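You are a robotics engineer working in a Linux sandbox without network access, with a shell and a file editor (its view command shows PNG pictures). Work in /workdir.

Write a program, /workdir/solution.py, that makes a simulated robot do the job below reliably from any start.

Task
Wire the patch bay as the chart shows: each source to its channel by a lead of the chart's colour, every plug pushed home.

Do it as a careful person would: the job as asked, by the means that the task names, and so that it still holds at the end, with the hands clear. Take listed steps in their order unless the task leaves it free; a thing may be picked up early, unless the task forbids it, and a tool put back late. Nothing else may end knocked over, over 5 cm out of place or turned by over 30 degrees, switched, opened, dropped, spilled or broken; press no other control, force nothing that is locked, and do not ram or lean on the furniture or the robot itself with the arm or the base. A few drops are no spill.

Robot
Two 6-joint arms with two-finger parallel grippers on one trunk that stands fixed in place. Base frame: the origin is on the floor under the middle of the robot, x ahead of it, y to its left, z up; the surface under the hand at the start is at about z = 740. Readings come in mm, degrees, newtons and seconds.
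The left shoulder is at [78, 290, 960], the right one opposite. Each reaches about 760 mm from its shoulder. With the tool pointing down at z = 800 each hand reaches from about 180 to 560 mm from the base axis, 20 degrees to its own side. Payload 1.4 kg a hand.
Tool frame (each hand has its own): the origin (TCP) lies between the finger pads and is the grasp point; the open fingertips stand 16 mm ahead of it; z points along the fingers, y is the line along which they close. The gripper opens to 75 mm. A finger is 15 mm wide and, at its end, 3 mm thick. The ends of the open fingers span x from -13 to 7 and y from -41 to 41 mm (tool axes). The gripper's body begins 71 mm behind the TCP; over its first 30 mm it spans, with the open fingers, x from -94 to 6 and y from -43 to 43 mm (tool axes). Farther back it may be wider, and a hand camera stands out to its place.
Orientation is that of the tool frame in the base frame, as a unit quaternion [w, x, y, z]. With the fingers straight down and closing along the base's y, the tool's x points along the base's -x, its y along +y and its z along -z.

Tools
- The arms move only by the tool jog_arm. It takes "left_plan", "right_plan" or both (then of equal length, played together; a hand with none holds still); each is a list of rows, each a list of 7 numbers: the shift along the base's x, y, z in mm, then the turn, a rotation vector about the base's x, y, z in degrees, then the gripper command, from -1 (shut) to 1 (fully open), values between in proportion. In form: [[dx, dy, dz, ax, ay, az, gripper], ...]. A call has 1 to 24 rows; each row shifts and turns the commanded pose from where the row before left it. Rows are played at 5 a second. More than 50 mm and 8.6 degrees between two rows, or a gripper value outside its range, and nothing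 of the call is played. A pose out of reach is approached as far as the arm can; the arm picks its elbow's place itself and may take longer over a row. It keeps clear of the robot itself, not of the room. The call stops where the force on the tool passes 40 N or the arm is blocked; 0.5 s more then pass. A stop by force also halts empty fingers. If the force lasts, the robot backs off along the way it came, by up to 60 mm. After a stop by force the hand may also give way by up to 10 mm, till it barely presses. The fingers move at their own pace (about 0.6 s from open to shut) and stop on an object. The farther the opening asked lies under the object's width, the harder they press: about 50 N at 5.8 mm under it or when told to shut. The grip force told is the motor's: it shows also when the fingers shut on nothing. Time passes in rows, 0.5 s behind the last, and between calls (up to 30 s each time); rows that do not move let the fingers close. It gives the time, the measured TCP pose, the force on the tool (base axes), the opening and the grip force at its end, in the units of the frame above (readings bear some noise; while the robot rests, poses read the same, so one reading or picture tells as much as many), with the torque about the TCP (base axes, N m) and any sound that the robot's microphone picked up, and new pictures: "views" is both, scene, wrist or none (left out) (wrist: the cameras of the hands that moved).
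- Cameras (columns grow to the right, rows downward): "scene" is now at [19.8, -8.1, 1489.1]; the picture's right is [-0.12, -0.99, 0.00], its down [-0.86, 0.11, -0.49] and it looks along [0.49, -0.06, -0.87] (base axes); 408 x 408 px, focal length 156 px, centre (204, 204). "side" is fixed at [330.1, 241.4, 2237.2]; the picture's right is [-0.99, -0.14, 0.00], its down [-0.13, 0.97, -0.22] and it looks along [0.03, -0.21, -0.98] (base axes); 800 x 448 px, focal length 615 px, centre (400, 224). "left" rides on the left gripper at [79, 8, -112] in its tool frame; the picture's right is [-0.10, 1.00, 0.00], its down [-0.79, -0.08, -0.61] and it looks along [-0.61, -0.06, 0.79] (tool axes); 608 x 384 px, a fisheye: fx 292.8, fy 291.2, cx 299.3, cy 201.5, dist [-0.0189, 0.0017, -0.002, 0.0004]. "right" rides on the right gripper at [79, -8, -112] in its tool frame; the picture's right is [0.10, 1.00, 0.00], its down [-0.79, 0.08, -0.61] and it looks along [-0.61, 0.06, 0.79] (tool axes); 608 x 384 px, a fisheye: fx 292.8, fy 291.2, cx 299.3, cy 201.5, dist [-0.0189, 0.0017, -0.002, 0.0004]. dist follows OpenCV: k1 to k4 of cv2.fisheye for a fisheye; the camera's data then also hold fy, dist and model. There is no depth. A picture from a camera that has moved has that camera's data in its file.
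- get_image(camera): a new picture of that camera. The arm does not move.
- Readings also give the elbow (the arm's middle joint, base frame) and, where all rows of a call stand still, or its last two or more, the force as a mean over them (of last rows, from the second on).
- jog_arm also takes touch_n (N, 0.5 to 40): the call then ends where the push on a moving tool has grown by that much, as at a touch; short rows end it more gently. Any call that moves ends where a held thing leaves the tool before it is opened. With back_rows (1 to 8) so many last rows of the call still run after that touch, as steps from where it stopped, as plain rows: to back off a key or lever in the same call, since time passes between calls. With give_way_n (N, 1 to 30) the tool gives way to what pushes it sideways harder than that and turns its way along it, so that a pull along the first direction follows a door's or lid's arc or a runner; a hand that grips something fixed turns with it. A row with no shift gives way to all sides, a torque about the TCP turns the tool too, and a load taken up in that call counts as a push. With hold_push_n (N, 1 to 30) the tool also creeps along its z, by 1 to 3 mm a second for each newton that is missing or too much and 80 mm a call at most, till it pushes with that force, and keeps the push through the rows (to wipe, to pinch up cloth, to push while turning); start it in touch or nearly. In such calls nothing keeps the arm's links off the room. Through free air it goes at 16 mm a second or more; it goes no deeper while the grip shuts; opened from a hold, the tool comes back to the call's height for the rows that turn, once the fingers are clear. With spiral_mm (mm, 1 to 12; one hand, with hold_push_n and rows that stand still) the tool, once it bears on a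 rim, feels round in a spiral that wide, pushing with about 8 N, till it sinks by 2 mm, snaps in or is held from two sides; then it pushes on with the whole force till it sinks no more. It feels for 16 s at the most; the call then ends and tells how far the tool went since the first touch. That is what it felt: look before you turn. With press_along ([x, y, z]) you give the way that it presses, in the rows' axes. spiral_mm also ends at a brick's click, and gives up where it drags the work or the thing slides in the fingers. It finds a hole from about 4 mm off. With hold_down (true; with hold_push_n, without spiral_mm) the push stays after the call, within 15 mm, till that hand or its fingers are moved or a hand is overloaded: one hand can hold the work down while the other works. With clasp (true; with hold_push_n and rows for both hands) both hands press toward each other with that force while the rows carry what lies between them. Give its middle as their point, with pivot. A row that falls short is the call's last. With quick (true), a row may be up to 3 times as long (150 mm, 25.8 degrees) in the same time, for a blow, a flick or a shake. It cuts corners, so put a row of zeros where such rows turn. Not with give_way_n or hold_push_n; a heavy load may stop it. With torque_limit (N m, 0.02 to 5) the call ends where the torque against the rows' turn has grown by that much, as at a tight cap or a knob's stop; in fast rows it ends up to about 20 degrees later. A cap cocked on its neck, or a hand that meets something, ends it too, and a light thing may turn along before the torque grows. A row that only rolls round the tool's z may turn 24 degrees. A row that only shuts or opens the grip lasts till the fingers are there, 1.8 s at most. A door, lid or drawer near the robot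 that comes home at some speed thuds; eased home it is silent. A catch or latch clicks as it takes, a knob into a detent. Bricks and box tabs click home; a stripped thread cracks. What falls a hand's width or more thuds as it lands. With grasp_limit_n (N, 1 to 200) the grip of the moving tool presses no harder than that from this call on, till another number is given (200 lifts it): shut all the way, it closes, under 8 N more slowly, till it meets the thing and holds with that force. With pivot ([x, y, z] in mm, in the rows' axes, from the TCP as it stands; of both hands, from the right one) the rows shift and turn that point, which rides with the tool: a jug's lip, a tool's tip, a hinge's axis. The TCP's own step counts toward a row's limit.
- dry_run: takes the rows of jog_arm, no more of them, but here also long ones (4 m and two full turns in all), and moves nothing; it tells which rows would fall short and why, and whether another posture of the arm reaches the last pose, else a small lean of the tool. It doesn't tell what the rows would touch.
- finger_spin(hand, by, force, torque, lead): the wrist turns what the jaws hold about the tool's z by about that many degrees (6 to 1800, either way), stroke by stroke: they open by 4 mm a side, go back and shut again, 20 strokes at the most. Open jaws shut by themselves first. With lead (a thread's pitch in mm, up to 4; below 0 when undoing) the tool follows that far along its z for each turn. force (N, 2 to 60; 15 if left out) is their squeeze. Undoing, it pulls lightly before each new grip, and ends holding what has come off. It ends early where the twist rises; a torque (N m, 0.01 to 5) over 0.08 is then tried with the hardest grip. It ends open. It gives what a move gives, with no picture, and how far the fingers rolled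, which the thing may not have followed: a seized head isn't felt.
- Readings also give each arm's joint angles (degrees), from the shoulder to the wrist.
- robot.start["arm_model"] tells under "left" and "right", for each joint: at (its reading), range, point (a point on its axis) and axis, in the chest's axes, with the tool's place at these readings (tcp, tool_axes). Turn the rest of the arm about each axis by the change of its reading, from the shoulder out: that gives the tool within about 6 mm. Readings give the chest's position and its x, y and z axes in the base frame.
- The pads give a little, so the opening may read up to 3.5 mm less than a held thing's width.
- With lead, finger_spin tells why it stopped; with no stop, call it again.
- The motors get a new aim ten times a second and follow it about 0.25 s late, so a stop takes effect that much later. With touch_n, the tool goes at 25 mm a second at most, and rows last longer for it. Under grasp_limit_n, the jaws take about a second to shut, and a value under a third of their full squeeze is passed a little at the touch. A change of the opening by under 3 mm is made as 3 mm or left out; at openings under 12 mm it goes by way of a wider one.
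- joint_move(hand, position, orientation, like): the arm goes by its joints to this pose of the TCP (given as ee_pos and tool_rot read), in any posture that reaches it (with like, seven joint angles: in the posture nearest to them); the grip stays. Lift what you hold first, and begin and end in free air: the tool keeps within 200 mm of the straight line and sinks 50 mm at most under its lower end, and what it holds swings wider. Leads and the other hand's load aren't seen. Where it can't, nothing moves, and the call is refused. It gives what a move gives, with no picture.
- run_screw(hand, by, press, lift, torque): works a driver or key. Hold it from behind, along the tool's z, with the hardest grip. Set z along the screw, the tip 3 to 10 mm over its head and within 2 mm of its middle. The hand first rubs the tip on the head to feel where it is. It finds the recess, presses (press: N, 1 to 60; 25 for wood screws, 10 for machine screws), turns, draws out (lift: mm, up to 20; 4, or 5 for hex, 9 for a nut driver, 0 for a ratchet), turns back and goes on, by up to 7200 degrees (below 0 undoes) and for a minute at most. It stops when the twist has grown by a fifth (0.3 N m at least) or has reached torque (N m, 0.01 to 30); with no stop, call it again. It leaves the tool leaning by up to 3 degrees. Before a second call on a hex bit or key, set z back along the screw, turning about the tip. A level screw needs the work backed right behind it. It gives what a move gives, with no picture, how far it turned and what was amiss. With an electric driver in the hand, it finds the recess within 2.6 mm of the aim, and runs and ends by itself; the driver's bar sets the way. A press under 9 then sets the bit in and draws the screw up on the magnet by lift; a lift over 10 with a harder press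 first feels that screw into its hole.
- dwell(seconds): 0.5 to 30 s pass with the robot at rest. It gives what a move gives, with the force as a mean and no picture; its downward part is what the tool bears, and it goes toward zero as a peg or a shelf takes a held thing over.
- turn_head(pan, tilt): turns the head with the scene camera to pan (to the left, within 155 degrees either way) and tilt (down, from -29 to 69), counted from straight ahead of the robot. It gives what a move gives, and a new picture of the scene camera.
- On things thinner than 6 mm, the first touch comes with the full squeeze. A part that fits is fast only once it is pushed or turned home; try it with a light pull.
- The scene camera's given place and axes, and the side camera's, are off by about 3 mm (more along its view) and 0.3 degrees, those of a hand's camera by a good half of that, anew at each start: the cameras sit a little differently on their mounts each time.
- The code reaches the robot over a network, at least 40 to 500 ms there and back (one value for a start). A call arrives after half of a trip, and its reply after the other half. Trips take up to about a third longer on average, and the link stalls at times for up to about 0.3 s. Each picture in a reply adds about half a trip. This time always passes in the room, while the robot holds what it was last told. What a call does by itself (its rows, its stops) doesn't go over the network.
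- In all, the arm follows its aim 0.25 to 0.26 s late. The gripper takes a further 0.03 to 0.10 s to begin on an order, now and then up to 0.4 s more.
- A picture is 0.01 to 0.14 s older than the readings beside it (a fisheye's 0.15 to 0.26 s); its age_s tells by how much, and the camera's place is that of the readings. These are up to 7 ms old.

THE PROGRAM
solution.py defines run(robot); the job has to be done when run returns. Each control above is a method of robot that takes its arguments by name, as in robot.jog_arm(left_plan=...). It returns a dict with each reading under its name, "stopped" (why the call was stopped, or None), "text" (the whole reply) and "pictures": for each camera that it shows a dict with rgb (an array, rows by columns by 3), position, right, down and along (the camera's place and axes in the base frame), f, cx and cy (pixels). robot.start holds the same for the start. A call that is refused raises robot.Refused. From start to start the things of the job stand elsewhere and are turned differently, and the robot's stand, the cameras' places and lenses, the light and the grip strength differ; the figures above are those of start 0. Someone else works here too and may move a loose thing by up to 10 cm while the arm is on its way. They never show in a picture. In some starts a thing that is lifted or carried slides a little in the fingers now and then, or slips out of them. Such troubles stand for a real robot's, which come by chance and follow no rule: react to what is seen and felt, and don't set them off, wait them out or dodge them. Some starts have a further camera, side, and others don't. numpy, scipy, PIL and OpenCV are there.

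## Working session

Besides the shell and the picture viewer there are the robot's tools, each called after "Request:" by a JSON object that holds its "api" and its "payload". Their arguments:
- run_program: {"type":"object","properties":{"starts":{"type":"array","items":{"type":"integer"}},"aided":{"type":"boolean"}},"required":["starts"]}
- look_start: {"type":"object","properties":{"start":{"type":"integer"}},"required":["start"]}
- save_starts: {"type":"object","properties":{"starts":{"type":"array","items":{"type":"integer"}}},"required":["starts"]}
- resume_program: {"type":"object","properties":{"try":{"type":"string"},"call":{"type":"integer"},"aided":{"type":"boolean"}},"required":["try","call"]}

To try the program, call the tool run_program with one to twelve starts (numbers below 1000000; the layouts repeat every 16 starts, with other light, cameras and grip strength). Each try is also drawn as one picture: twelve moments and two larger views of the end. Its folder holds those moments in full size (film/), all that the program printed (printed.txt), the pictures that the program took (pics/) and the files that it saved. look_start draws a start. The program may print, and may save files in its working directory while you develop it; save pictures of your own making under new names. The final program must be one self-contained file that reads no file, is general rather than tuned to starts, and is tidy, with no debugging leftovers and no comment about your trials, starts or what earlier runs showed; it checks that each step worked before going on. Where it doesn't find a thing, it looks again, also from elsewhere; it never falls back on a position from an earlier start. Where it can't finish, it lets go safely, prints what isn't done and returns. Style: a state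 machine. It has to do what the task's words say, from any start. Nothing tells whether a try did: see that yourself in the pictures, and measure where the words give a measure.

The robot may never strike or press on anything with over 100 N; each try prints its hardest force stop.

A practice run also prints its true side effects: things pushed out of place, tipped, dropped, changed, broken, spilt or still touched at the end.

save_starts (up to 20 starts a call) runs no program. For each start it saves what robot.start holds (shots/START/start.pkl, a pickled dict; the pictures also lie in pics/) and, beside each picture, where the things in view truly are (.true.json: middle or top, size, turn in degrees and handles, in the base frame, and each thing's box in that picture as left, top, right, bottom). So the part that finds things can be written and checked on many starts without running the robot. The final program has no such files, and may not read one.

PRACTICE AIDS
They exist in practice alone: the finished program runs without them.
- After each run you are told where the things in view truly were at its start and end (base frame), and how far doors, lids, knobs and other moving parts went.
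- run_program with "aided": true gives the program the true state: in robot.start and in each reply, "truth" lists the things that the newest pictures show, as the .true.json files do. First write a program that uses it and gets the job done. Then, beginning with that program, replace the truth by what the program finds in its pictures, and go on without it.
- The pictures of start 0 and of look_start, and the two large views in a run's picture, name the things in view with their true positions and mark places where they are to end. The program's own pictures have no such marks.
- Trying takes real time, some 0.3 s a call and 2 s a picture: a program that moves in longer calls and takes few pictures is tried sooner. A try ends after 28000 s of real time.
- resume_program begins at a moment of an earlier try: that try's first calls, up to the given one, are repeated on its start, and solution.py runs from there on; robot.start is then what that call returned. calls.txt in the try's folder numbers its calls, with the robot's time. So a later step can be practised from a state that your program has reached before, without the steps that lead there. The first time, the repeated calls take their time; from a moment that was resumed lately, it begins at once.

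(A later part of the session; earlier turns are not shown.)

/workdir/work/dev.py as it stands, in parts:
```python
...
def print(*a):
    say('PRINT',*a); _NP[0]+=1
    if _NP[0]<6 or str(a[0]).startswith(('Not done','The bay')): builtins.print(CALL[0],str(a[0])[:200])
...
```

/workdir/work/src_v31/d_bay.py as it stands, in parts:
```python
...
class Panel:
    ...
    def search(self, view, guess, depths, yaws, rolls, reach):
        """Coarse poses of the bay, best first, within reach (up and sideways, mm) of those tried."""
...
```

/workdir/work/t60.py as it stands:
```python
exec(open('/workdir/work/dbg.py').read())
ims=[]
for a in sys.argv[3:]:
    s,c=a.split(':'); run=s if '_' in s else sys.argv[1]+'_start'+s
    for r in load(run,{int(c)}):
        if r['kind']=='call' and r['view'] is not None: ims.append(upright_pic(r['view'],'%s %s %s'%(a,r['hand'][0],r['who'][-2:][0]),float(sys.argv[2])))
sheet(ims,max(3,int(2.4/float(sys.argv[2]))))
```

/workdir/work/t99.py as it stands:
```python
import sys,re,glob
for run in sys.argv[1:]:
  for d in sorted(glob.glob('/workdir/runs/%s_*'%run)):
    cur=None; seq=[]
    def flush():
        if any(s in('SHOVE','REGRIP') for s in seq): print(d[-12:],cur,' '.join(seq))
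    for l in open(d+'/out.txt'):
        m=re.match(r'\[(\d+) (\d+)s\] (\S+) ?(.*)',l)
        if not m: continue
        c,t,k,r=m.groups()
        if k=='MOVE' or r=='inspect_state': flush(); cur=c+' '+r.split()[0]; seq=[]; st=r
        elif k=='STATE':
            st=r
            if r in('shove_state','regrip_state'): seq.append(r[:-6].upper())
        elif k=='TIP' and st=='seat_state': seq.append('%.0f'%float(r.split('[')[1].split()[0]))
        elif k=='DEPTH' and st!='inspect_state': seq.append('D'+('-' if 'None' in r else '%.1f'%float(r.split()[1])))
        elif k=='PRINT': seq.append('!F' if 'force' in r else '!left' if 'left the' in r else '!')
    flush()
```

```bash
cd /workdir; python3 work/sum.py 031 962 964 961 971 | cut -c1-900; python3 work/t99.py 031
```

```text
== 031_start961 
  [23] L8r+0 (-68,-78,111)g-7,-10>(-111,67,62) e3 s22/26/31/33 D30 mate(-116,9,63) [59] U6r+0 (-116,9,63) e4 s26/32/32 D31 
  [90] L7r+0 (-76,-235,126)g0,-40>(-112,111,62) bot(3 q0.2) held(x-2 p-9.2 b2.7) e21 !!145:ENTER: the plug didn't find channel 7!! e25 !!193:ENTER: the plug didn't find channel 7!! 
  [213] L7r+22 (-115,-186,-55)>(-112,111,62) e3 s30/30 D30 D31 mate(-131,49,65) [250] U9r+0 (-131,49,65) e9 s20/25/29/31/31 D31 
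  [291] U8l-22 (-65,337,-87)>(-111,67,62) e3 s31/33/33 D30 D31 mate(-94,15,63) [327] L9r+47 (-94,15,63) e3 s27/29/30 D30 D31 
  [360] L6l-47 (-200,191,-109)>(-112,155,62) e3 s16/29/33/34 D32 D31 mate(-120,122,73) [396] U4r+0 (-120,122,73) e3 s24/33/33 D31 
  [426] L5l+0 (172,307,-113)g14,30>(-106,200,62) held(x-2 p-0.0 b3.6) e5 s26/31/31 D31 mate(-116,139,64) [464] U7r+0 (-116,139,64) e3 s20/29 !!488:SEAT: the right arm: stopped in row 17 (right hand): the arm was block!! D31 
  [499] L4l-47 (-80,192,-100)>(-90,243,62) e3 s22/25/28/29/30 D30 D28 D31 D30 mate(-130,223,85) [559] U2r+0 (-130,223,85) e3 s32/34 D31 
  [589] L3r+0 (34,-299,110)g0,-30>(-120,193,60) bot(7 q0.7) e3 s33/34 D31 mate(-125,213,55) [632] U5r+0 (-125,213,55) e3 s24/30/31 D31 
  [666] U3r+0 (153,-288,79)g-7,-10>(-120,193,60) e2 s30/32/32 D30 mate(-122,217,59) [703] L1l+0 (-122,217,59)g0,-10 e3 s26/35/35 D31 
  [732] L2l-47 SHIFTr (-176,-218,116)g20,0,-180>(-90,332,62) bot(-8 q0.8) held(x-9 p-23.8 b4.5) 
  [767] L2l-47 (-129,235,-101)>(-90,332,62) held(x-4 p-6.5 b10.1) e4 s21/24/32/33 D33 D31 mate(-110,304,61) [804] U1l+0 (-110,304,61) e3 s26/35/36 D31 
  INSPECT !!844:The bay is wired as the chart shows.!! END t=2297 real=4093
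== 031_start962 
  [24] L6r+0 (-90,51,56)>(-124,61,60) e3 s21/33/32 D30 mate(-130,74,65) [59] U4r+0 (-130,74,65) e3 s26/32/32 D31 
  [88] L5l+0 (-187,173,-81)>(-106,200,62) held(x5 p3.2 b4.8) e4 s32/32 D31 mate(-97,175,84) [122] U7r+0 (-97,175,84) e3 s23/32/34 D31 
  [154] L4r-47 (151,-291,126)g-14,-50>(-90,244,62) !!162:PICK: the fingers didn't close on the plug alone!! 
  [168] L4r-47 (-124,-186,115)g0,-30>(-90,244,62) e3 s33/36 D31 D30 mate(-104,213,66) [205] U2r+0 (-104,213,66) e3 s27/34/34 D31 
  [238] L3l+0 (-187,276,-90)>(-90,288,62) e3 s26/34/34 D31 mate(-114,228,61) [274] U5r+0 (-114,228,61) e3 s27/33/33 D31 
  [305] L7r+47 (-88,-280,97)g0,-30>(-90,-288,-62) e2 s21/32/33 D30 D31 mate(-114,-248,-66) [338] U9r+0 (-114,-248,-66) bot(8 q0.8) e4 s23/32/33 D30 
  [376] L8r+0 (32,-334,93)g0,-20>(-89,-331,-62) e2 s25/32/32 D30 mate(-120,-272,-61) [409] U6r+0 (-120,-272,-61) bot(8 q0.7) e3 s25/32/32 D30 
  [446] U3r+0 (184,-278,91)g-7,-40>(-120,193,60) held(x-1 p-0.2 b3.7) e3 s21/31/30 D30 mate(-139,213,71) [482] L1l+0 (-139,213,71)g0,-20 e3 s25/37/35 D31 
  [511] L2l-47 (-4,303,-93)>(-90,332,62) e3 s22/24/30/31 D27 D26 D31 D30 mate(-145,260,90) [567] U1r+47 (-145,260,90) e4 s26/32/33 D31 D31 
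  [601] U8r+0 SHIFTl (77,293,-63)g20,0,0>(-90,-331,-61) 
  [604] U8r+0 SHIFTl (84,289,-61)g35,0,0>(-90,-331,-61) held(x5 p8.1 b4.6) 
  [630] U8r+0 (-139,382,83)>(-90,-331,-61) held(x-5 p-1.7 b9.4) e4 s23/32/31 D30 mate(-78,-192,-84) [676] L9r+47 SHIFTr (-78,-192,-84)g35,28,30 !!684:PICK: the fingers didn't close on the plug alone!! mate(-48,-183,-49) [691] L9r+47 SHIFTr (-48,-183,-49)g35,14,50 !!701:PICK: the fingers didn't close on the plug alone!! mate(-39,-161,-54) mate(-43,-169,-52) mate(-45,-168,-50) mate(-43,-167,-50) mate(-41,-169,-51) UNPLUG s32 !!737:UNPLUG: the right arm: stopped in row 7 (right hand): the held thing l!! D27 D29 D30 
  INSPECT !!777:Not done: channel 9 lacks its yellow plug!! END t=2141 real=3774
== 031_start964 
  [23] L3r+0 (-135,-18,114)g0,-10>(-111,-112,-62) e3 s24/34/34 D31 mate(-108,-62,-59) [59] U5r+0 (-108,-62,-59) bot(6 q0.7) e3 s23/32/32 D31 
  [95] L5l-47 (-63,344,-90)>(-106,200,62) e5 s23/26/27/28/30 D29 D28 !!145:SHOVE: the left arm: stopped in row 7 (left hand): the force on the to!! D29 !!160:REGRIP: the yellow plug doesn't show between the fingers!! D28 !!176:SHOVE: the left arm: stopped in row 2 (left hand): the held thing left!! D29 mate(-96,215,55) [187] U7r+0 (-96,215,55) !!193:PICK: the yellow plug isn't where it was!! mate(-97,216,56) [199] U7r+0 (-97,216,56)g0,-10 bot(7 q0.4) e3 s20/22/26/26/26 D25 D26 !!246:SHOVE: the fingers slid off the plug in source 7!! D27 s28 s30/31 D29 
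  [271] L4l+0 (-110,170,-97)>(-123,148,60) e5 s33/32 D30 mate(-129,175,70) [308] U2r+0 (-129,175,70) e3 s31/33 D31 
  [338] U4l+0 (-178,269,-78)>(-90,244,62) e3 s24/35/34 D31 mate(-113,190,70) [373] L6r+0 (-113,190,70) e3 s30/32/34 D30 
  [404] U3r+0 (-171,-193,89)g0,-20>(-120,193,60) held(x1 p6.2 b12.2) e3 s23/31/33 D30 mate(-103,210,64) [438] L1l+0 (-103,210,64)g0,-10 e3 s28/34 D31 
  [467] L2l-47 SHIFTr (93,-304,61)g35,0,-10>(-89,332,62) 
  [469] L2l-47 SHIFTr (132,-316,80)g5,28,-150>(-89,332,62) !!477:PICK: the fingers didn't close on the plug alone!! 
  [483] L2l-47 SHIFTr (100,-302,103)g35,0,-130>(-89,332,62) !!492:PICK: the fingers didn't close on the plug alone!! 
  [499] L2l-47 SHIFTr (98,-308,103)g20,0,-130>(-89,332,62) bot(-11 q0.3) held(x-14 p-16.1 b7.4) 
  [527] L2l-47 (-14,294,-52)>(-89,332,62) e3 s22/30/33 D31 D30 mate(-151,293,74) [561] U1l+0 (-151,293,74)g0,-20 bot(-9 q0.7) bot(6 q0.5) e3 s29/33 D31 
  [596] L7r+47 (-118,-188,97)g0,-20>(-89,-288,-62) e3 s25/31/30 D29 D30 mate(-112,-245,-71) [631] U9r+0 (-112,-245,-71) e4 s22/27/32/32 D30 
  [661] L8r+0 (55,-298,86)g0,-20>(-90,-332,-62) !!662:PICK: the blue plug isn't where it was!! 
  [667] L8r+0 (0,-331,78)g0,-10>(-90,-332,-62) bot(11 q0.6) held(x-9 p-0.2 b9.6) !!681:PICK: the blue plug sits badly in the fingers!! 
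  [695] L8r+0 (30,-348,-15)>(-90,-332,-62) e3 s21/22/26/25/25 D24 D25 D22 D24 s27 s28/32/33 D29 mate(-124,-244,-84) [773] U6r+0 (-124,-244,-84) e3 s24/33/36 D30 
  [803] U8r+0 SHIFTl (136,314,-101)g48,7,20>(-90,-332,-62) held(x-5 p-7.0 b4.8) 
  [831] U8r+0 (-107,382,87)>(-90,-332,-62) bot(-6 q0.6) e3 s21/28/32/32 D29 mate(-73,-205,-88) [880] L9r+47 (-73,-205,-88)g14,50 !!887:PICK: the fingers didn't close on the plug alone!! mate(-42,-202,-77) [892] L9r+47 SHIFTr (-42,-202,-77)g5,7,10 mate(-95,-215,-97) [905] L9r+47 (-95,-215,-97)g7,20 e3 s30/32/32 D29 D31 
  INSPECT 4:28 13:27 6:27 !!951:The bay is wired as the chart shows.!! END t=2493 real=4207
== 031_start971 
  [38] U4r+0 (-107,34,111)>(-124,-61,-60) e5 s26/33/32 D32 mate(-144,-90,-74) [76] L6l-22 (-144,-90,-74) e3 s35/36 D32 D31 
  [108] L5l+0 (110,340,-73)>(-106,200,62) bot(9 q0.8) bot(-6 q0.8) held(x-5 p0.2 b6.7) e3 s24/35/34 D31 mate(-115,137,59) [150] U7r+0 (-115,137,59) !!156:PICK: the right arm: stopped in row 1 (right hand): the force on the t!! mate(-115,137,60) [163] U7r+0 (-115,137,60)g-7,0 e2 s21/31/31 D31 
  [194] L3l+0 (-56,177,-79)>(-120,192,60) e5 s28/36 D31 mate(-143,166,116) [230] U5r+0 (-143,166,116)g-7,-10 held(x4 p1.4 b3.3) e8 s23/31/33 D31 
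  [270] L4l-47 SHIFTr (-117,-201,71)g20,0,0>(-124,149,60) held(x-1 p22.9 b4.1) 
  [297] L7r+47 (-10,-300,94)g0,-30>(-120,-193,-60) held(x-5 p-1.4 b6.1) e5 s28 !!324:SEAT: the right arm: stopped in row 8 (right hand): the force on the t!! D27 D29 D31 mate(-128,-228,-69) [361] U9r+0 (-128,-228,-69) e3 s22/29/34 D31 
  [389] L8r+0 (113,-311,110)g-7,-40>(-90,-332,-62) bot(-12 q0.8) held(x5 p0.6 b4.8) e6 s18/19/24/25/30 D29 mate(-121,-274,-66) [440] U6r+0 (-121,-274,-66) e6 s18/20/22/23/28 D23 D23 D28 D29 
  [498] L9r+47 (-78,314,70)>(-102,-281,-60) e3 s21/29/31/30 D29 D30 mate(-181,-287,-88) [534] U8r+0 (-181,-287,-88) e4 s21/22/23/27/30 D28 D29 
  [569] L4l-47 (-69,182,-19)>(-89,244,62) e5 s24/30/34 D31 D30 mate(-109,213,64) [606] U2r+0 (-109,213,64) e3 s24/32/33 D31 
  [637] U3r+0 SHIFTr (199,-300,111)g20,-28,-30>(-89,288,62) !!647:PICK: the fingers didn't close on the plug alone!! 
  [654] U3r+0 SHIFTr (190,-305,91)g5,-28,0>(-89,288,62) held(x1 p37.6 b-0.8) 
  [681] U3r+0 (-63,-398,-81)>(-89,288,62) e4 s23/33/31 D31 mate(-126,251,66) [723] L1l+0 (-126,251,66)g0,-20 e4 s34/35 D31 
  [754] L2l-47 (39,310,-94)>(-89,332,62) e6 s23/35/34 D32 D31 mate(-129,305,73) [792] U1l+0 (-129,305,73)g0,-20 bot(8 q0.6) e3 s31/35 D31 
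  INSPECT 7:27 D29 D29 D30 
  INSPECT !!868:The bay is wired as the chart shows.!! END t=2320 real=3987
031_start961 499 L4l-47 22 25 28 29 30 D29.6 D28.3 SHOVE D31.3 D30.4
031_start962 511 L2l-47 22 24 30 31 D27.3 D26.5 SHOVE D30.6 D30.0
031_start962 691 L9r+47 ! !left D27.1 SHOVE D29.0 D29.9
031_start964 95 L5l-47 23 26 27 28 30 D29.4 D28.4 SHOVE !F D28.5 REGRIP ! D28.0 SHOVE !left D28.7
031_start964 199 U7r+0 20 22 26 26 26 D25.3 D26.3 SHOVE ! D27.2 REGRIP 30 31 D29.4
031_start964 695 L8r+0 21 22 26 25 25 D24.0 D25.0 SHOVE D22.3 D24.1 REGRIP 28 32 33 D29.4
031_start965 173 L4r+47 25 26 29 29 D27.1 D26.9 SHOVE D28.8 D30.4
031_start966 58 L5r+0 16 20 23 23 23 D20.5 D21.0 SHOVE D20.0 D20.1 REGRIP 27 34 35 D29.9
031_start966 128 L6r+0 19 22 23 23 26 D24.7 D25.2 SHOVE D30.0
031_start966 277 L4r-47 30 !F D27.7 SHOVE !left D30.3
031_start967 304 L7r+47 23 28 !F D28.5 SHOVE D28.4 D30.1
031_start969 58 L6r+0 21 21 24 25 26 D24.8 D25.1 SHOVE D24.2 D24.2 REGRIP 29 32 32 D30.8
031_start971 297 L7r+47 28 !F D27.2 SHOVE D28.7 D30.6
031_start971 440 U6r+0 18 20 22 23 28 D22.7 D23.4 SHOVE D28.5 D29.2
031_start971 829 inspect_state D28.5 SHOVE D28.9 D30.3
031_start972 223 L6l-47 26 32 34 D30.6 D28.3 SHOVE D32.4 D30.5
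031_start972 472 L4l-47 22 27 31 32 33 D30.4 D28.3 SHOVE !left D30.5
031_start973 76 U9r+0 17 23 25 25 26 D23.2 D23.4 SHOVE D22.4 D22.5 REGRIP 27 34 33 D30.3
031_start975 366 L5r+47 23 26 29 28 D26.2 D26.8 SHOVE D29.4 D30.1
031_start975 481 L7r+47 21 24 28 29 D26.3 D26.7 SHOVE !left D30.1
```

```bash
cd /workdir && awk -F'[[ ]' '$2>=150 && $2<=157' runs/031_start971/out.txt | cut -c1-230; echo; awk -F'[[ ]' '$2>=630 && $2<=650' runs/031_start962/out.txt | cut -c1-200;  grep -n "limit" runs/031_start962/out.txt | cut -c1-250; python3 work/t60.py 031 0.8 962:639 962:645 962:646 962:661 962:675 962:678 962:683 962:690
```

```text
[150 447s]   l look_from/travel/move/follow [352.9  32.4 929.7] [-0.5 -2.2  1.6] lag [ 0.  -1.8  0.4  0.5 -0.4 -0.1] F [4.79, -4.48, 0.66] w 0.0 PIC  
[150 447s] LEADS b(578,-502,92)/(536,-505,93) r(664,-500,110)/(704,-494,95) y(446,-486,87)/(405,-484,87) r(310,-373,65)/(347,-390,66) r(512,114,-92)/(552,111,-97) y(452,139,-59)/(417,119,-61) b(388,-4,-97) b(346,3,-103) y(350,-37,
[150 447s] MATE L5 PLAN ['(-115,137,59)']
[150 447s] STATE plan_state
[150 447s] MOVE U7r+0 right yellow  from (-115,137,59) grip (42.0, 0, 0) cost 3.0  cpu 0.1
[150 447s] STATE pick_state
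[151 452s]   l step_aside/travel/move/follow [ 302.9  481.7 1006.6] [15.6 14.  -0.2] lag [-0.5  0.2 -0.9  1.  -0.7 -1.1] F [-2.6, -3.2, -2.8] w 0.0   
[152 457s]   r pick_state/travel/move/follow [346.5 -36.6 804.2] [53.7 42.8 -0.2] lag [-0.2  1.1  0.3 -0.6 -0.7 -0.9] F [0.57, -0.03, 2.43] w 28.1 PIC  
[153 459s]   r pick_state/pick/shut_at/settle [336.2 -46.2 777.3] [50.4 42.6 -0.5] lag [ 0.   0.9  0.3 -0.6  0.3  0.7] F [2.0, -0.7, 2.7] w 28.1   
[154 461s]   r pick/shut_at/move/follow [333.4 -49.2 760.4] [50.  41.8  0.1] lag [-0.7  1.5  0.2 -1.3 -1.1  0.5] F [-2.3, -1.3, 6.2] w 28.1   
[155 462s]   r pick_state/pick/shut_at/press [334.6 -45.  762.9] [50.7 42.9  0.5] lag [-0.   1.4  0.6  0.9  0.3  0.6] F [0.3, -0.5, 4.9] w 28.1   
[156 463s]   r pick_state/pick/shut_at/grip [334.9 -47.7 762.9] [48.9 42.6  0.9] lag [ 0.1  1.7  0.5  1.2 -0.1  0.6] F [-1.0, -1.97, 8.49] w 12.1 PIC stopped in row 1 (right hand): the force on the tool passed its limit at 54 N (t
[156 463s] PRINT PICK: the right arm: stopped in row 1 (right hand): the force on the tool passed its limit at 54 N (the readings are from after the stop); the commanded pose is now the measured one
[156 463s] STATE recover_state
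[157 465s]   r recover_state/relax [336.2 -47.4 763.6] [48.8 42.9  0.4] lag [-0.1  0.  -0.   0.1 -0.2  0. ] F [0.52, 0.07, 0.14] w 12.5   

[630 1705s]   l travel/move/follow/feel_way [397.7 261.3 920.8] [  0.1 -11.9   0.1] lag [-0.2  1.4 -1.1  0.9  0.6 -0.4] F [-1.98, -0.07, 0.34] w 0.0 PIC  
[630 1705s] LEADS y(373,251,80)/(440,189,10)
[630 1705s] LAID l (35, 0, 0) bend 150 (-135,390,75)>(-139,382,83) (33,292,45)>(-69,324,13)
[630 1705s] STATE plan_state
[630 1705s] MOVE U8r+0 right yellow  from (-139,382,83) grip (42.0, 0, 0) cost 0.0 land (-90,-331,-61) cpu 0.3
[630 1705s] STATE pick_state
[631 1708s]   l travel/move/follow/feel_way [376.4 307.7 944.8] [ 4.  -6.1  0.1] lag [-0.1 -0.3  0.2 -0.8  0.5 -0.8] F [3.9, 1.0, 3.3] w 0.0   
[632 1709s]   l travel/move/follow/feel_way [364.5 337.9 953.6] [ 6.1 -2.8  0.5] lag [-0.3 -1.1  0.6 -0.7  0.3 -1.1] F [4.3, 0.8, 2.1] w 0.0   
[633 1711s]   l step_aside/travel/move/follow [ 294.5  480.  1009.7] [15.1 14.2 -0.2] lag [-0.  -0.9 -1.3 -0.9 -0.8 -0.3] F [1.2, -1.0, -2.2] w 0.0   
[634 1715s]   r pick_state/travel/move/follow [340.4 -40.8 946.9] [43.5 30.6  0.7] lag [ 0.2  1.5 -1.3 -1.4 -0.6 -0.7] F [-3.6, -3.1, -1.8] w 28.1   
[635 1719s]   r pick_state/travel/move/follow [370.9 249.5 805.6] [80.9 43.4 -0.6] lag [ 0.2  3.  -2.3  0.7 -0.8 -0.4] F [0.45, 0.48, 1.82] w 28.1 PIC  
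[636 1721s]   r pick_state/move/follow [375.8 255.8 819.5] [76.6 42.3 -0.8] lag [ 0.3  3.4 -3.9  2.3  0.5  1. ] F [-4.93, -9.0, 0.27] w 28.1 PIC  
[637 1724s]   r pick_state/pick/shut_at/settle [373.8 253.2 790.7] [79.8 43.6 -0.4] lag [ 0.4  3.1 -2.   0.4 -0.7  0.7] F [0.5, 0.4, 2.4] w 28.1   
[638 1725s]   r pick/shut_at/move/follow [376.7 249.2 767.5] [79.  42.7 -0.3] lag [-0.2  3.5 -3.3  0.7  1.   0.6] F [-1.8, -3.7, 3.8] w 28.1   
[639 1726s]   r pick_state/pick/shut_at/press [376.6 249.  766.1] [78.9 43.1 -0.3] lag [-0.3  3.9 -0.6  2.7  0.1  0.5] F [0.5, 0.7, 8.7] w 27.9   
[640 1728s]   r pick_state/pick/shut_at/grip [379.7 247.6 766.2] [78.4 43.2 -0.3] lag [-0.1  4.  -0.9  3.1  0.1  0.5] F [0.66, 0.48, 4.94] w 12.4 PIC  
[640 1728s] BOTTOM [-5.2  0.8  2.1] pitch -2.1 yaw -0.3 q 0.69 slid -5.2
[641 1730s]   r pick_state/pick/follow/feel_way [375.1 247.2 772.4] [77.9 41.7  0. ] lag [ 0.3  2.9 -5.1  3.8  0.4 -1.3] F [-3.3, -6.6, 0.6] w 12.4   
[642 1731s]   r pick_state/pick/follow/feel_way [374.7 254.  805. ] [79.4 40.7 -0.5] lag [ 0.3  3.3 -4.1  2.1  0.5 -0.3] F [-5.01, -8.69, 0.9] w 12.4 PIC  
[642 1731s] PICKED yellow [376.5 263.  759. ] 80 (42.0, 0, 0) w 12.4 [-5.2  1.   2.2] pitch -1.7 yaw 0.2 q 0.72 bite 9.4
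[642 1731s] STATE carry_state
[643 1733s]   r carry/move/follow/feel_way [376.6 251.2 818.6] [79.7 40.5 -1.3] lag [ 0.5 -0.4 -3.3  2.1  0.8 -0.2] F [-0.4, 0.1, -3.1] w 12.4   
[644 1734s]   r carry/move/follow/feel_way [377.1 247.5 873.7] [78.1 41.7 -1. ] lag [-0.3  0.1 -3.1  2.4  0.7  1.5] F [0.7, 0.9, -1.7] w 12.4   
[645 1734s]   r carry/move/follow/feel_way [378.5 243.7 900.7] [75.6 43.5 -0.4] lag [-0.2 -0.4 -2.  -0.3  0.7  1. ] F [5.0, 8.3, 1.1] w 12.4   
[646 1736s]   r carry/move/follow/feel_way [388.8 242.3 975.1] [70.  52.7 -0.9] lag [-0.2  0.1 -0.9  0.   0.8  0.9] F [6.0, 7.9, 2.7] w 12.4   
[647 1737s]   r carry/move/follow/feel_way [ 393.   234.6 1025.9] [64.7 57.8 -0.7] lag [-0.3 -0.4 -0.4 -0.8  0.7  1.1] F [3.9, 7.5, 3.4] w 12.4   
[648 1741s]   r carry_state/carry/move/follow [ 437.9  -77.4 1186. ] [31.6 54.2 -1. ] lag [ 0.1 -0.9  0.6 -1.7  0.2  0.4] F [3.7, 2.9, 4.9] w 12.4   
[649 1745s]   r carry_state/carry/move/follow [ 453.  -506.8 1133.1] [-27.1  52.5  -0.2] lag [ 0.2 -1.7  1.3 -3.2 -0.5 -0.3] F [4.1, -1.7, 2.4] w 12.4   
[650 1750s]   r carry_state/carry/move/follow [ 459.3 -545.5 1087.8] [-31.6  52.5  -0.3] lag [ 0.1  0.8  1.1 -1.6  0.8  0.8] F [0.44, 0.28, 1.93] w 12.4   
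1009:[665 1798s]   r seat_state/seat/let_go_bay/relax [ 451.8 -268.   817.7] [-4.  35.9 -3.1] lag [-1.1 -1.9  5.1 -9.2 -1.3  0.2] F [-0.5, 1.2, 6.0] w 12.4  stopped in row 4 (right hand): the force on the tool passed its limit at 51 N (the readings a
```

```bash
cd /workdir && awk -F'[[ ]' '$2>=651 && $2<=666' runs/031_start962/out.txt | grep -v "STATE\|hold_bay" | cut -c1-200; python3 work/t60.py 031 0.62 962:651 962:652 962:653 962:654 962:676 962:678 962:679 962:683 962:691 962:699 962:700 962:709
```

```text
[651 1753s]   r carry_state/lay/move/follow [ 421.8 -412.2  966.9] [-20.7  48.5  -0.6] lag [ 0.6 -0.6  0.6 -1.6  1.   1. ] F [2.6, -1.9, -0.3] w 12.4   
[652 1756s]   r carry_state/lay/move/follow [ 397.3 -270.3  873.7] [-3.6 41.4 -1.1] lag [ 0.6  1.5  0.4 -1.5  0.6  0.9] F [-0.51, -0.73, 2.07] w 12.4 PIC  
[653 1760s]   r enter_state/enter/move/follow [ 385.4 -266.5  808.4] [-2.5 40.5 -0.4] lag [ 0.6  1.7 -0.2 -1.1 -0.5  0.9] F [-0.12, 0.01, 2.49] w 12.4 PIC  
[654 1763s]   r enter_state/enter/settle [ 407.2 -271.4  811.9] [-2.  41.9 -1.4] lag [ 0.   1.8 -1.6  0.8 -0.4  0. ] F [-3.58, 0.51, 0.64] w 12.4 PIC  
[654 1763s] TIP 7 [-12.   -2.4 -10.8] held [-5.5  0.7  2.3] pitch -1.9 yaw -0.1 q 0.80 dir [ 3.7 -4.2] bay [ 485.9 -140.   792.4] -4.3
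[655 1766s]   r enter_state/enter/settle [ 414.1 -268.9  820.3] [-4.1 44.3 -0.4] lag [-0.   1.6 -1.5  0.9 -0.6 -0.2] F [-3.94, 0.28, 0.34] w 12.4 PIC  
[655 1766s] TIP 7 [-4.8 -1.3  0.4] held [-5.2  0.7  2.3] pitch -1.5 yaw -0.1 q 0.79 dir [1.6 0.7] bay [ 488.2 -140.1  793.8] -5.1
[656 1769s]   r enter_state/enter/settle [ 413.3 -268.6  821.1] [-3.6 43.6 -1.2] lag [ 0.1  1.8 -1.5  0.4 -0.3  0.1] F [-4.02, 0.11, 0.65] w 12.4 PIC  
[656 1769s] TIP 7 [-7.1 -0.6  0.6] held [-6.6  0.6  2.7] pitch -2.1 yaw -0.2 q 0.79 dir [ 0.7 -1.4] bay [ 485.8 -140.4  792. ] -4.2
[657 1771s]   r enter_state/enter [ 425.3 -267.8  820.8] [-4.  43.6 -0.7] lag [-0.1  1.8 -1.5  0.5 -0.5 -0.1] F [-3.9, -0.3, 0.7] w 12.4   
[658 1773s]   r enter_state/enter/press [ 430.4 -267.   819.1] [-3.4 42.8 -0.4] lag [-0.1  1.1 -3.  -6.5  0.3 -0. ] F [-10.27, -0.17, 0.65] w 12.4 PIC  
[658 1773s] TIP 7 [14.1  0.1  0.4] held [-5.1  0.7  2.4] pitch -1.4 yaw -0.1 q 0.78 dir [ 0.7 -0.2] bay [ 482.3 -137.2  791.1] -3.9
[662 1786s]   r seat_state/seat/press [ 442.3 -266.3  819.7] [-4.7 42.5  0.7] lag [ -0.4  -0.6  -4.2 -19.7   1.8  -0.4] F [-14.54, 2.01, -0.18] w 12.4 PIC  
[662 1786s] TIP 7 [23.1  0.1  0.1] held [-5.3  0.7  2.4] pitch -1.0 yaw -0.1 q 0.79 dir [-0.2 -0.5] bay [ 486.9 -136.7  793.7] -4.7
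[663 1790s]   r seat_state/seat/press [ 452.7 -268.6  820.3] [-4.3 42.5 -0.3] lag [ -0.8  -1.3  -5.7 -25.5   2.5  -0. ] F [-17.69, 2.66, -2.18] w 12.4 PIC  
[663 1790s] TIP 7 [31.5  0.3  0. ] held [-5.8  0.8  2.5] pitch -0.5 yaw 0.3 q 0.82 dir [-0.3 -0.2] bay [ 486.7 -138.4  792.7] -3.9
[664 1795s]   r seat_state/seat/press [ 453.9 -269.   819.9] [-3.7 40.8 -0.8] lag [ -0.9  -0.5  -6.4 -28.2   2.5   0.1] F [-24.25, 2.18, 4.09] w 12.4 PIC  
[664 1795s] TIP 7 [31.4  0.1  0. ] held [-6.1  0.8  2.7] pitch 1.6 yaw 0.0 q 0.81 dir [-0.4  0.2] bay [ 486.5 -138.6  791.9] -3.4
[665 1798s]   r seat_state/seat/let_go_bay/relax [ 451.8 -268.   817.7] [-4.  35.9 -3.1] lag [-1.1 -1.9  5.1 -9.2 -1.3  0.2] F [-0.5, 1.2, 6.0] w 12.4  stopped in row 4 (right hand): the force on the 
[666 1798s]   l seat_state/seat/let_go_bay [553.3 -56.2 858.2] [-68.   43.    1.1] lag [-0.9 -0.9  1.   1.5  0.2 -0.8] F [7.3, -5.3, 2.1] w 0.0   
```

View /workdir/work/m.png

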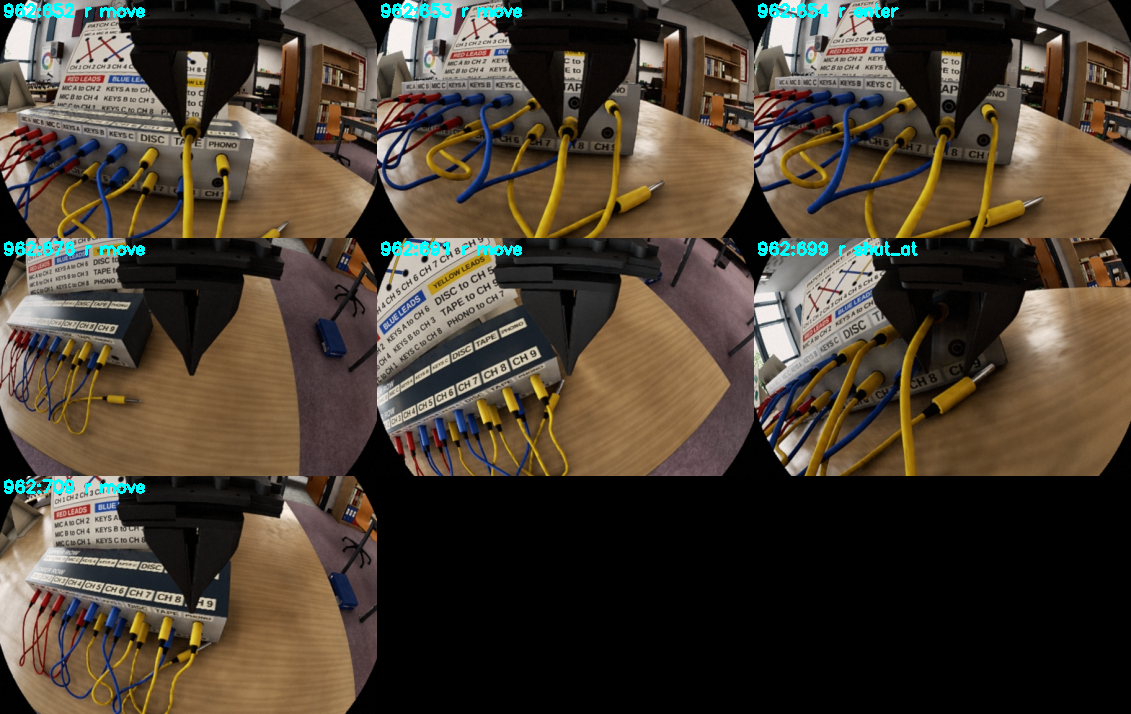

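```bash
cd /workdir && awk -F'[[ ]' '$2>=677 && $2<=703' runs/031_start962/out.txt | grep -v "STATE\|hold_bay\|step_aside" | cut -c1-185;  awk -F'[[ ]' '$2>=724 && $2<=737' runs/031_start962/out.txt | grep "TIP\|pull/press" | cut -c1-200; python3 work/t60.py 031 0.62 962:677 962:681 962:682 962:693 962:694 962:695 962:698 962:699 962:727
```

```text
[677 1830s]   r pick_state/travel/move/follow [ 389.9 -326.9  795.2] [-58.7  33.8  25.6] lag [ 0.4  0.6  0.3 -1.7  0.5  0.7] F [-0.8, -0.96, 3.21] w 41.2 PIC  
[678 1833s]   r pick_state/pick/shut_at/settle [ 394.9 -326.2  776.3] [-56.6  35.8  29.6] lag [ 0.6  1.   0.6  0.4 -1.5  0. ] F [0.5, -1.1, 3.5] w 41.2   
[679 1835s]   r pick_state/pick/shut_at/settle [ 388.1 -321.   774.1] [-53.5  35.7  28.2] lag [ 0.5  0.7  0.3  0.3 -1.4  0.7] F [0.9, -2.0, 3.8] w 41.2   
[680 1836s]   r pick/shut_at/move/follow [ 391.1 -322.1  763.6] [-54.3  35.1  28.3] lag [ 0.   2.6 -0.9 -2.1  1.5  0.9] F [-11.2, 1.4, 19.4] w 41.2   
[681 1838s]   r pick_state/pick/shut_at/press [ 395.8 -323.7  767.7] [-56.3  35.4  29.9] lag [ 0.3  1.5 -1.   1.2 -1.1 -0.2] F [-10.2, 0.7, 12.8] w 41.2   
[682 1840s]   r pick_state/pick/shut_at/grip [ 400.2 -322.4  767.3] [-56.2  35.1  30.5] lag [ 0.3  0.7 -0.3  1.5 -0.5 -0.3] F [-1.92, 0.05, 3.39] w 0.0 PIC  
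[683 1840s]   r pick_state/pick/shut_at/let_go [ 398.5 -322.   765.7] [-56.5  34.7  30. ] lag [ 0.   0.1  0.  -0.1 -0.3 -0.2] F [-0.9, -0.4, 1.0] w 0.0   
[684 1842s]   r pick/shut_at/let_go/grip [ 400.  -319.9  767.3] [-53.6  35.6  30.2] lag [ 0.1 -0.  -0.2  0.7  0.3  0.2] F [-1.69, 0.62, 3.87] w 40.9   
[684 1842s] PRINT PICK: the fingers didn't close on the plug alone
[685 1844s]   r recover_state/relax [ 398.9 -320.1  766.2] [-54.9  35.   30.2] lag [-0. -0.  0. -0. -0. -0.] F [-2.9, 0.7, 4.6] w 40.9   
[686 1845s]   r recover_state/relax [ 399.  -320.1  766.2] [-54.8  35.1  30.1] lag [0. 0. 0. 0. 0. 0.] F [-2.4, 0.1, 5.0] w 40.9   
[687 1846s]   r recover_state/grip [ 399.  -320.1  766.2] [-54.8  35.1  30.1] lag [0. 0. 0. 0. 0. 0.] F [-2.58, 0.65, 5.28] w 40.9   
[688 1849s]   r recover_state/follow [ 405.3 -327.7  865.9] [-55.2  37.8  30.3] lag [-0.1 -1.1 -1.   1.5 -0.3  0.6] F [0.7, 0.9, -3.2] w 41.4   
[689 1853s]   r look_from/travel/move/follow [ 411.7 -337.5  935.2] [ 0.2 -3.8 -0.6] lag [ 0.4  1.4 -1.5  1.   0.7 -0.3] F [-5.83, 0.1, -1.58] w 0.0 PIC  
[689 1853s] LEADS 
[690 1858s]   r look_from/travel/move/follow [ 425.5 -321.5  930.6] [34.7 -9.1 -1.4] lag [ 0.4  1.3 -1.   0.9  0.6 -0.6] F [-5.01, -0.84, -0.82] w 0.0 PIC  
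[690 1858s] LEADS 
[691 1863s]   r look_from/travel/move/follow [ 421.6 -347.6  924.2] [-34.7 -10.7   0.1] lag [-0.4 -1.7  0.6 -0.4 -1.   0.8] F [7.41, -1.12, 0.62] w 0.0 PIC  
[691 1863s] LEADS r(419,-74,-177) y(436,-318,-52)
[691 1863s] MATE U8 PLAN ['(-48,-183,-49)']
[691 1863s] MOVE L9r+47 right yellow SHIFT from (-48,-183,-49) grip (35, 14, 50.0) cost 30.5  cpu 4.1
[692 1872s]   r pick_state/travel/move/follow [ 458.2 -338.9  818.5] [ 0.2 36.3 18.3] lag [ 0.1  2.3  0.8 -1.8  2.6 -0.4] F [-3.21, -0.07, 7.8] w 59.6 PIC  
[693 1875s]   r pick_state/drag/shut_at/settle [ 452.8 -329.7  784.6] [-1.5 36.2 17.8] lag [-0.2  1.4  0.8 -0.4  1.6  0.3] F [0.5, 1.3, 3.4] w 59.6   
[694 1877s]   r pick_state/drag/shut_at/settle [ 455.2 -330.6  782.6] [-0.5 37.5 17. ] lag [-0.7  1.6  0.7  0.3  3.   0.4] F [-0.5, 2.9, 4.4] w 59.8   
[695 1879s]   r drag/shut_at/move/follow [ 455.9 -327.2  773.8] [-0.7 38.  18.9] lag [-0.7  3.   0.5  0.2  6.8 -1.4] F [-5.2, 1.5, 13.1] w 60.3   
[696 1880s]   r pick_state/drag/shut_at/press [ 454.1 -324.6  770.2] [-0.5 37.5 19.3] lag [-0.2  1.5  1.   1.   2.2 -0.4] F [0.4, 1.6, 4.1] w 59.8   
[697 1886s]   r pick_state/drag/shut_at/grip [ 451.3 -305.8  776.1] [-4.1 35.2 26.3] lag [-0.8  1.9  0.7  0.6  5.6 -7.3] F [-4.28, 4.97, 8.28] w 27.9 PIC  
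[698 1888s]   r pick_state/drag/shut_at/grip [ 452.  -312.   773.6] [ 0.3 37.3 22.4] lag [-0.7  1.8  0.6  1.   4.8 -1.9] F [-1.37, 3.73, 6.38] w 36.3   
[699 1894s]   r pick_state/drag/shut_at/grip [ 450.4 -306.3  776.8] [-2.6 35.8 26.2] lag [-0.5  2.   0.6  0.5  6.5 -5.8] F [-2.99, 3.58, 7.55] w 26.9 PIC  
[700 1896s]   r pick_state/drag/shut_at/let_go [ 445.1 -296.8  782.8] [-8.1 31.8 32.8] lag [ 0.5  0.3 -0.1 -0.3  3.4 -6.6] F [-0.5, 0.3, 1.2] w 17.8   
[701 1897s]   r drag/shut_at/let_go/grip [ 444.9 -308.6  777. ] [-3.7 34.5 27.2] lag [ 0.6  0.4 -0.2 -0.3  0.8 -0.4] F [-1.23, -0.4, 0.73] w 60.1   
[701 1897s] PRINT PICK: the fingers didn't close on the plug alone
[702 1899s]   r recover_state/relax [ 446.  -311.4  776.1] [-2.8 35.1 26. ] lag [ 0.1  0.   0.1 -0.1  0.   0. ] F [-0.4, 0.3, -0.1] w 60.1   
[703 1900s]   r recover_state/relax [ 446.4 -311.6  776.3] [-2.7 35.3 25.9] lag [ 0.  0.  0. -0.  0.  0.] F [-0.2, -0.1, 0.1] w 60.1   
[727 2001s]   r unplug_state/pull/press [ 441.9 -267.6  823. ] [-5.3 43.3 -1. ] lag [-0.1 -0.6  0.7  8.1 -0.5 -0.2] F [9.0, 1.1, -1.1] w 12.2   
[728 2005s]   r unplug_state/pull/press [ 436.2 -265.7  822.8] [-5.7 43.7 -0.6] lag [ 0.  -0.5  1.2 10.4 -0.5 -0.4] F [11.3, 0.9, -1.9] w 12.2   
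[729 2008s]   r unplug_state/pull/press [ 430.1 -263.7  823.1] [-6.2 43.9 -0.1] lag [ 0.3 -0.5  1.9 12.7 -0.5 -0.5] F [14.8, 1.2, -3.7] w 12.2   
[730 2012s]   r unplug_state/pull/press [ 423.5 -260.9  823.1] [-6.6 44.   0.5] lag [ 0.3 -0.6  2.6 14.9 -0.9 -0.8] F [17.7, 0.6, -11.5] w 12.2   
[731 2016s]   r unplug_state/pull/press [ 412.4 -257.5  823.4] [-7.1 43.3  1.2] lag [ 0.4 -0.   3.  15.9 -0.7 -1.1] F [16.7, 0.7, -9.3] w 12.2   
```

View /workdir/work/m.png

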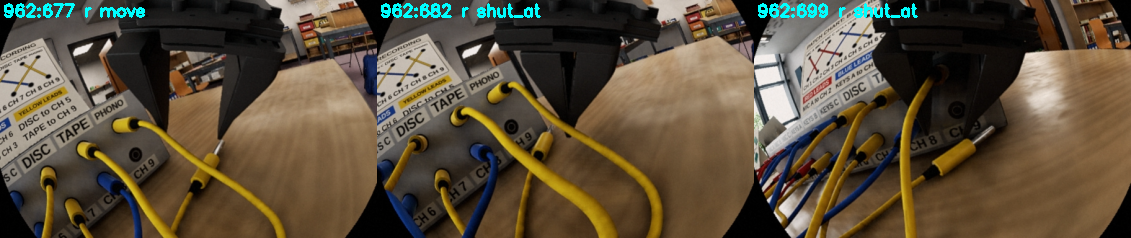

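```bash
cd /workdir && cat > work/t100.py <<'E'
import sys,re,glob,collections,numpy as np
G=collections.defaultdict(lambda:[0,0,0]); L=[]
for run in sys.argv[1:]:
  for d in sorted(glob.glob('/workdir/runs/%s_*'%run)):
    g=None; prev=None; land=None
    for l in open(d+'/out.txt'):
        m=re.match(r'\[(\d+) (\d+)s\] (\S+) ?(.*)',l)
        if not m: continue
        c,t,k,r=m.groups()
        if k=='MOVE':
            tilt,roll,swing=eval(re.search(r'grip (\(.*?\))',r)[1].replace('np.float64',''))
            sw=(swing+90)%180-90
            g=(abs(roll),int(sw*np.sign(roll)) if roll else int(abs(sw)))
            frm=eval(re.search(r'from (\S+)',r)[1]); ld=re.search(r'land (\S+)',r)
            land=(d[-12:],c,r.split()[0],frm,eval(ld[1]),prev) if ld and 'SHIFT' not in r else None
            prev=None
        elif k=='LAID': prev=re.search(r'bend (\S+)',r)[1] if 'bend' in r else '?'
        elif k=='PICKED': G[g][0]+=1; held=re.search(r'pitch (\S+)',r)[1]
        elif k=='PRINT' and "close on" in r: G[g][0]+=1; G[g][1]+=1
        elif k=='PRINT' and "sits badly" in r: G[g][2]+=1
        elif k=='MATE' and land:
            mm=re.search(r'\(.*?\)',r)
            if mm:
                p=eval(mm[0]); q=land[4]; a=np.radians(q[2]); dv=np.array(q[:2])-p[:2]
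                L.append((dv@[np.cos(a),np.sin(a)],p,held)+land)
            land=None
print('roll: swing n/notclosed/bad')
for roll in range(0,29,7): print(roll,' '.join('%d:%d/%d/%d'%(s,*G[roll,s]) for s in range(-50,51,10) if G[roll,s][0]))
far=[x for x in L if abs(x[7][2])>=61 and abs(x[7][1]-(4-(int(x[5][1])-1))*44)>150]
print(len(far),np.percentile([x[0] for x in far],[2,10,25,50,75,90,98]).round())
for x in sorted(far,key=lambda x:-x[0])[:22]: print('%d'%x[0],*x[1:])
for name,sel in (('U',lambda x:x[5][0]=='U'),('L',lambda x:x[5][0]=='L'),('roll0',lambda x:x[5].endswith('+0')),('roll47',lambda x:x[5].endswith('47')),('shifted',lambda x:x[8]),('side+',lambda x:x[7][2]>0),('side-',lambda x:x[7][2]<0)):
    v=[x[0] for x in far if sel(x)]; print(name,len(v),np.percentile(v,[10,50,90]).round())
E
python3 work/t100.py 025 028 030 031
```

```text
roll: swing n/notclosed/bad
0 0:600/5/4 10:116/0/1 20:56/0/2 30:36/0/1 40:12/0/1 50:2/1/0
7 -40:2/0/0 -30:1/0/0 0:12/0/1 10:29/0/0 20:22/0/0 30:33/1/5 40:12/0/0
14 -10:1/0/1 0:5/0/0 20:7/0/0 30:6/1/1 40:11/1/3 50:7/7/0
21 0:1/0/0 10:1/0/0 40:1/1/0 50:1/1/0
28 0:3/1/0 10:2/2/0 20:1/1/0 30:6/6/0
326 [ 18.  34.  43.  54.  67. 101. 119.]
124 (-85, 144, 81) -0.1 025_start491 679 U3r+0 (144, -422, -63) (-90, 288, 62) None
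124 (-103, -197, -43) 0.6 030_start810 735 U8r+0 (-19, -336, -58) (-90, -331, -62) None
123 (-88, 191, 95) -2.0 030_start810 505 L2l-47 (-149, -249, -80) (-90, 332, 62) -180
121 (-83, 102, 66) -0.9 025_start494 418 L4l-47 (-117, 215, 41) (-90, 243, 62) None
120 (-88, 238, 96) -0.7 031_start967 662 L1l-47 (-145, -264, -79) (-90, 376, 62) -150
120 (-86, -237, -98) -0.9 030_start807 560 L9r+47 (-95, 216, 11) (-90, -376, -62) -180
120 (-97, 155, 92) -0.2 025_start491 540 L3r+0 (68, -311, 102) (-90, 288, 62) None
117 (-77, -236, -94) -0.7 025_start485 628 L9r+47 (-113, -324, -62) (-90, -376, -62) None
116 (-89, 200, 95) -4.0 030_start813 621 L2l-47 (-92, -286, -41) (-90, 332, 62) None
116 (-104, 207, 89) -0.3 025_start484 580 L2l-47 (-130, 208, 21) (-90, 331, 62) None
115 (-78, -192, -84) -1.7 031_start962 630 U8r+0 (-139, 382, 83) (-90, -331, -61) 150
114 (-94, -203, -92) -5.5 028_start642 687 U8r+0 (-120, 388, 70) (-90, -331, -62) None
114 (-87, -200, -83) 2.7 031_start969 652 U8r+0 (-110, 389, 86) (-90, -331, -62) 150
114 (-100, 208, 81) -0.5 025_start481 681 L2l-47 (-137, 209, 58) (-90, 332, 62) None
113 (-92, -205, -73) -0.8 028_start654 536 U8r+0 (-55, -416, -121) (-90, -332, -62) -180
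112 (-54, 98, 65) -0.1 031_start972 472 L4l-47 (-152, -272, -79) (-89, 244, 62) -150
112 (-69, -238, -92) -0.3 031_start965 630 L9r+47 (-136, 287, 69) (-89, -376, -62) 150
112 (-63, -147, -95) -4.0 028_start646 269 L7r+47 (-126, 419, 80) (-89, -288, -62) -179
111 (-123, 179, 75) 0.9 028_start653 454 L3l+0 (-165, 176, -152) (-90, 288, 62) None
111 (-68, 106, 80) -0.1 031_start966 277 L4r-47 (156, -311, 52) (-90, 244, 62) None
111 (-141, 277, 90) 3.8 025_start490 608 L1l+0 (47, 307, -92) (-90, 376, 62) None
110 (-31, 175, 45) -1.1 028_start647 753 L2l-47 (-138, 305, -75) (-90, 332, 62) -150
U 69 [ 44.  60. 108.]
L 257 [32. 53. 94.]
roll0 178 [ 47.  62. 100.]
roll47 138 [ 30.  43. 110.]
shifted 47 [ 33.  94. 114.]
side+ 179 [ 32.  53. 100.]
side- 147 [ 37.  56. 101.]
```

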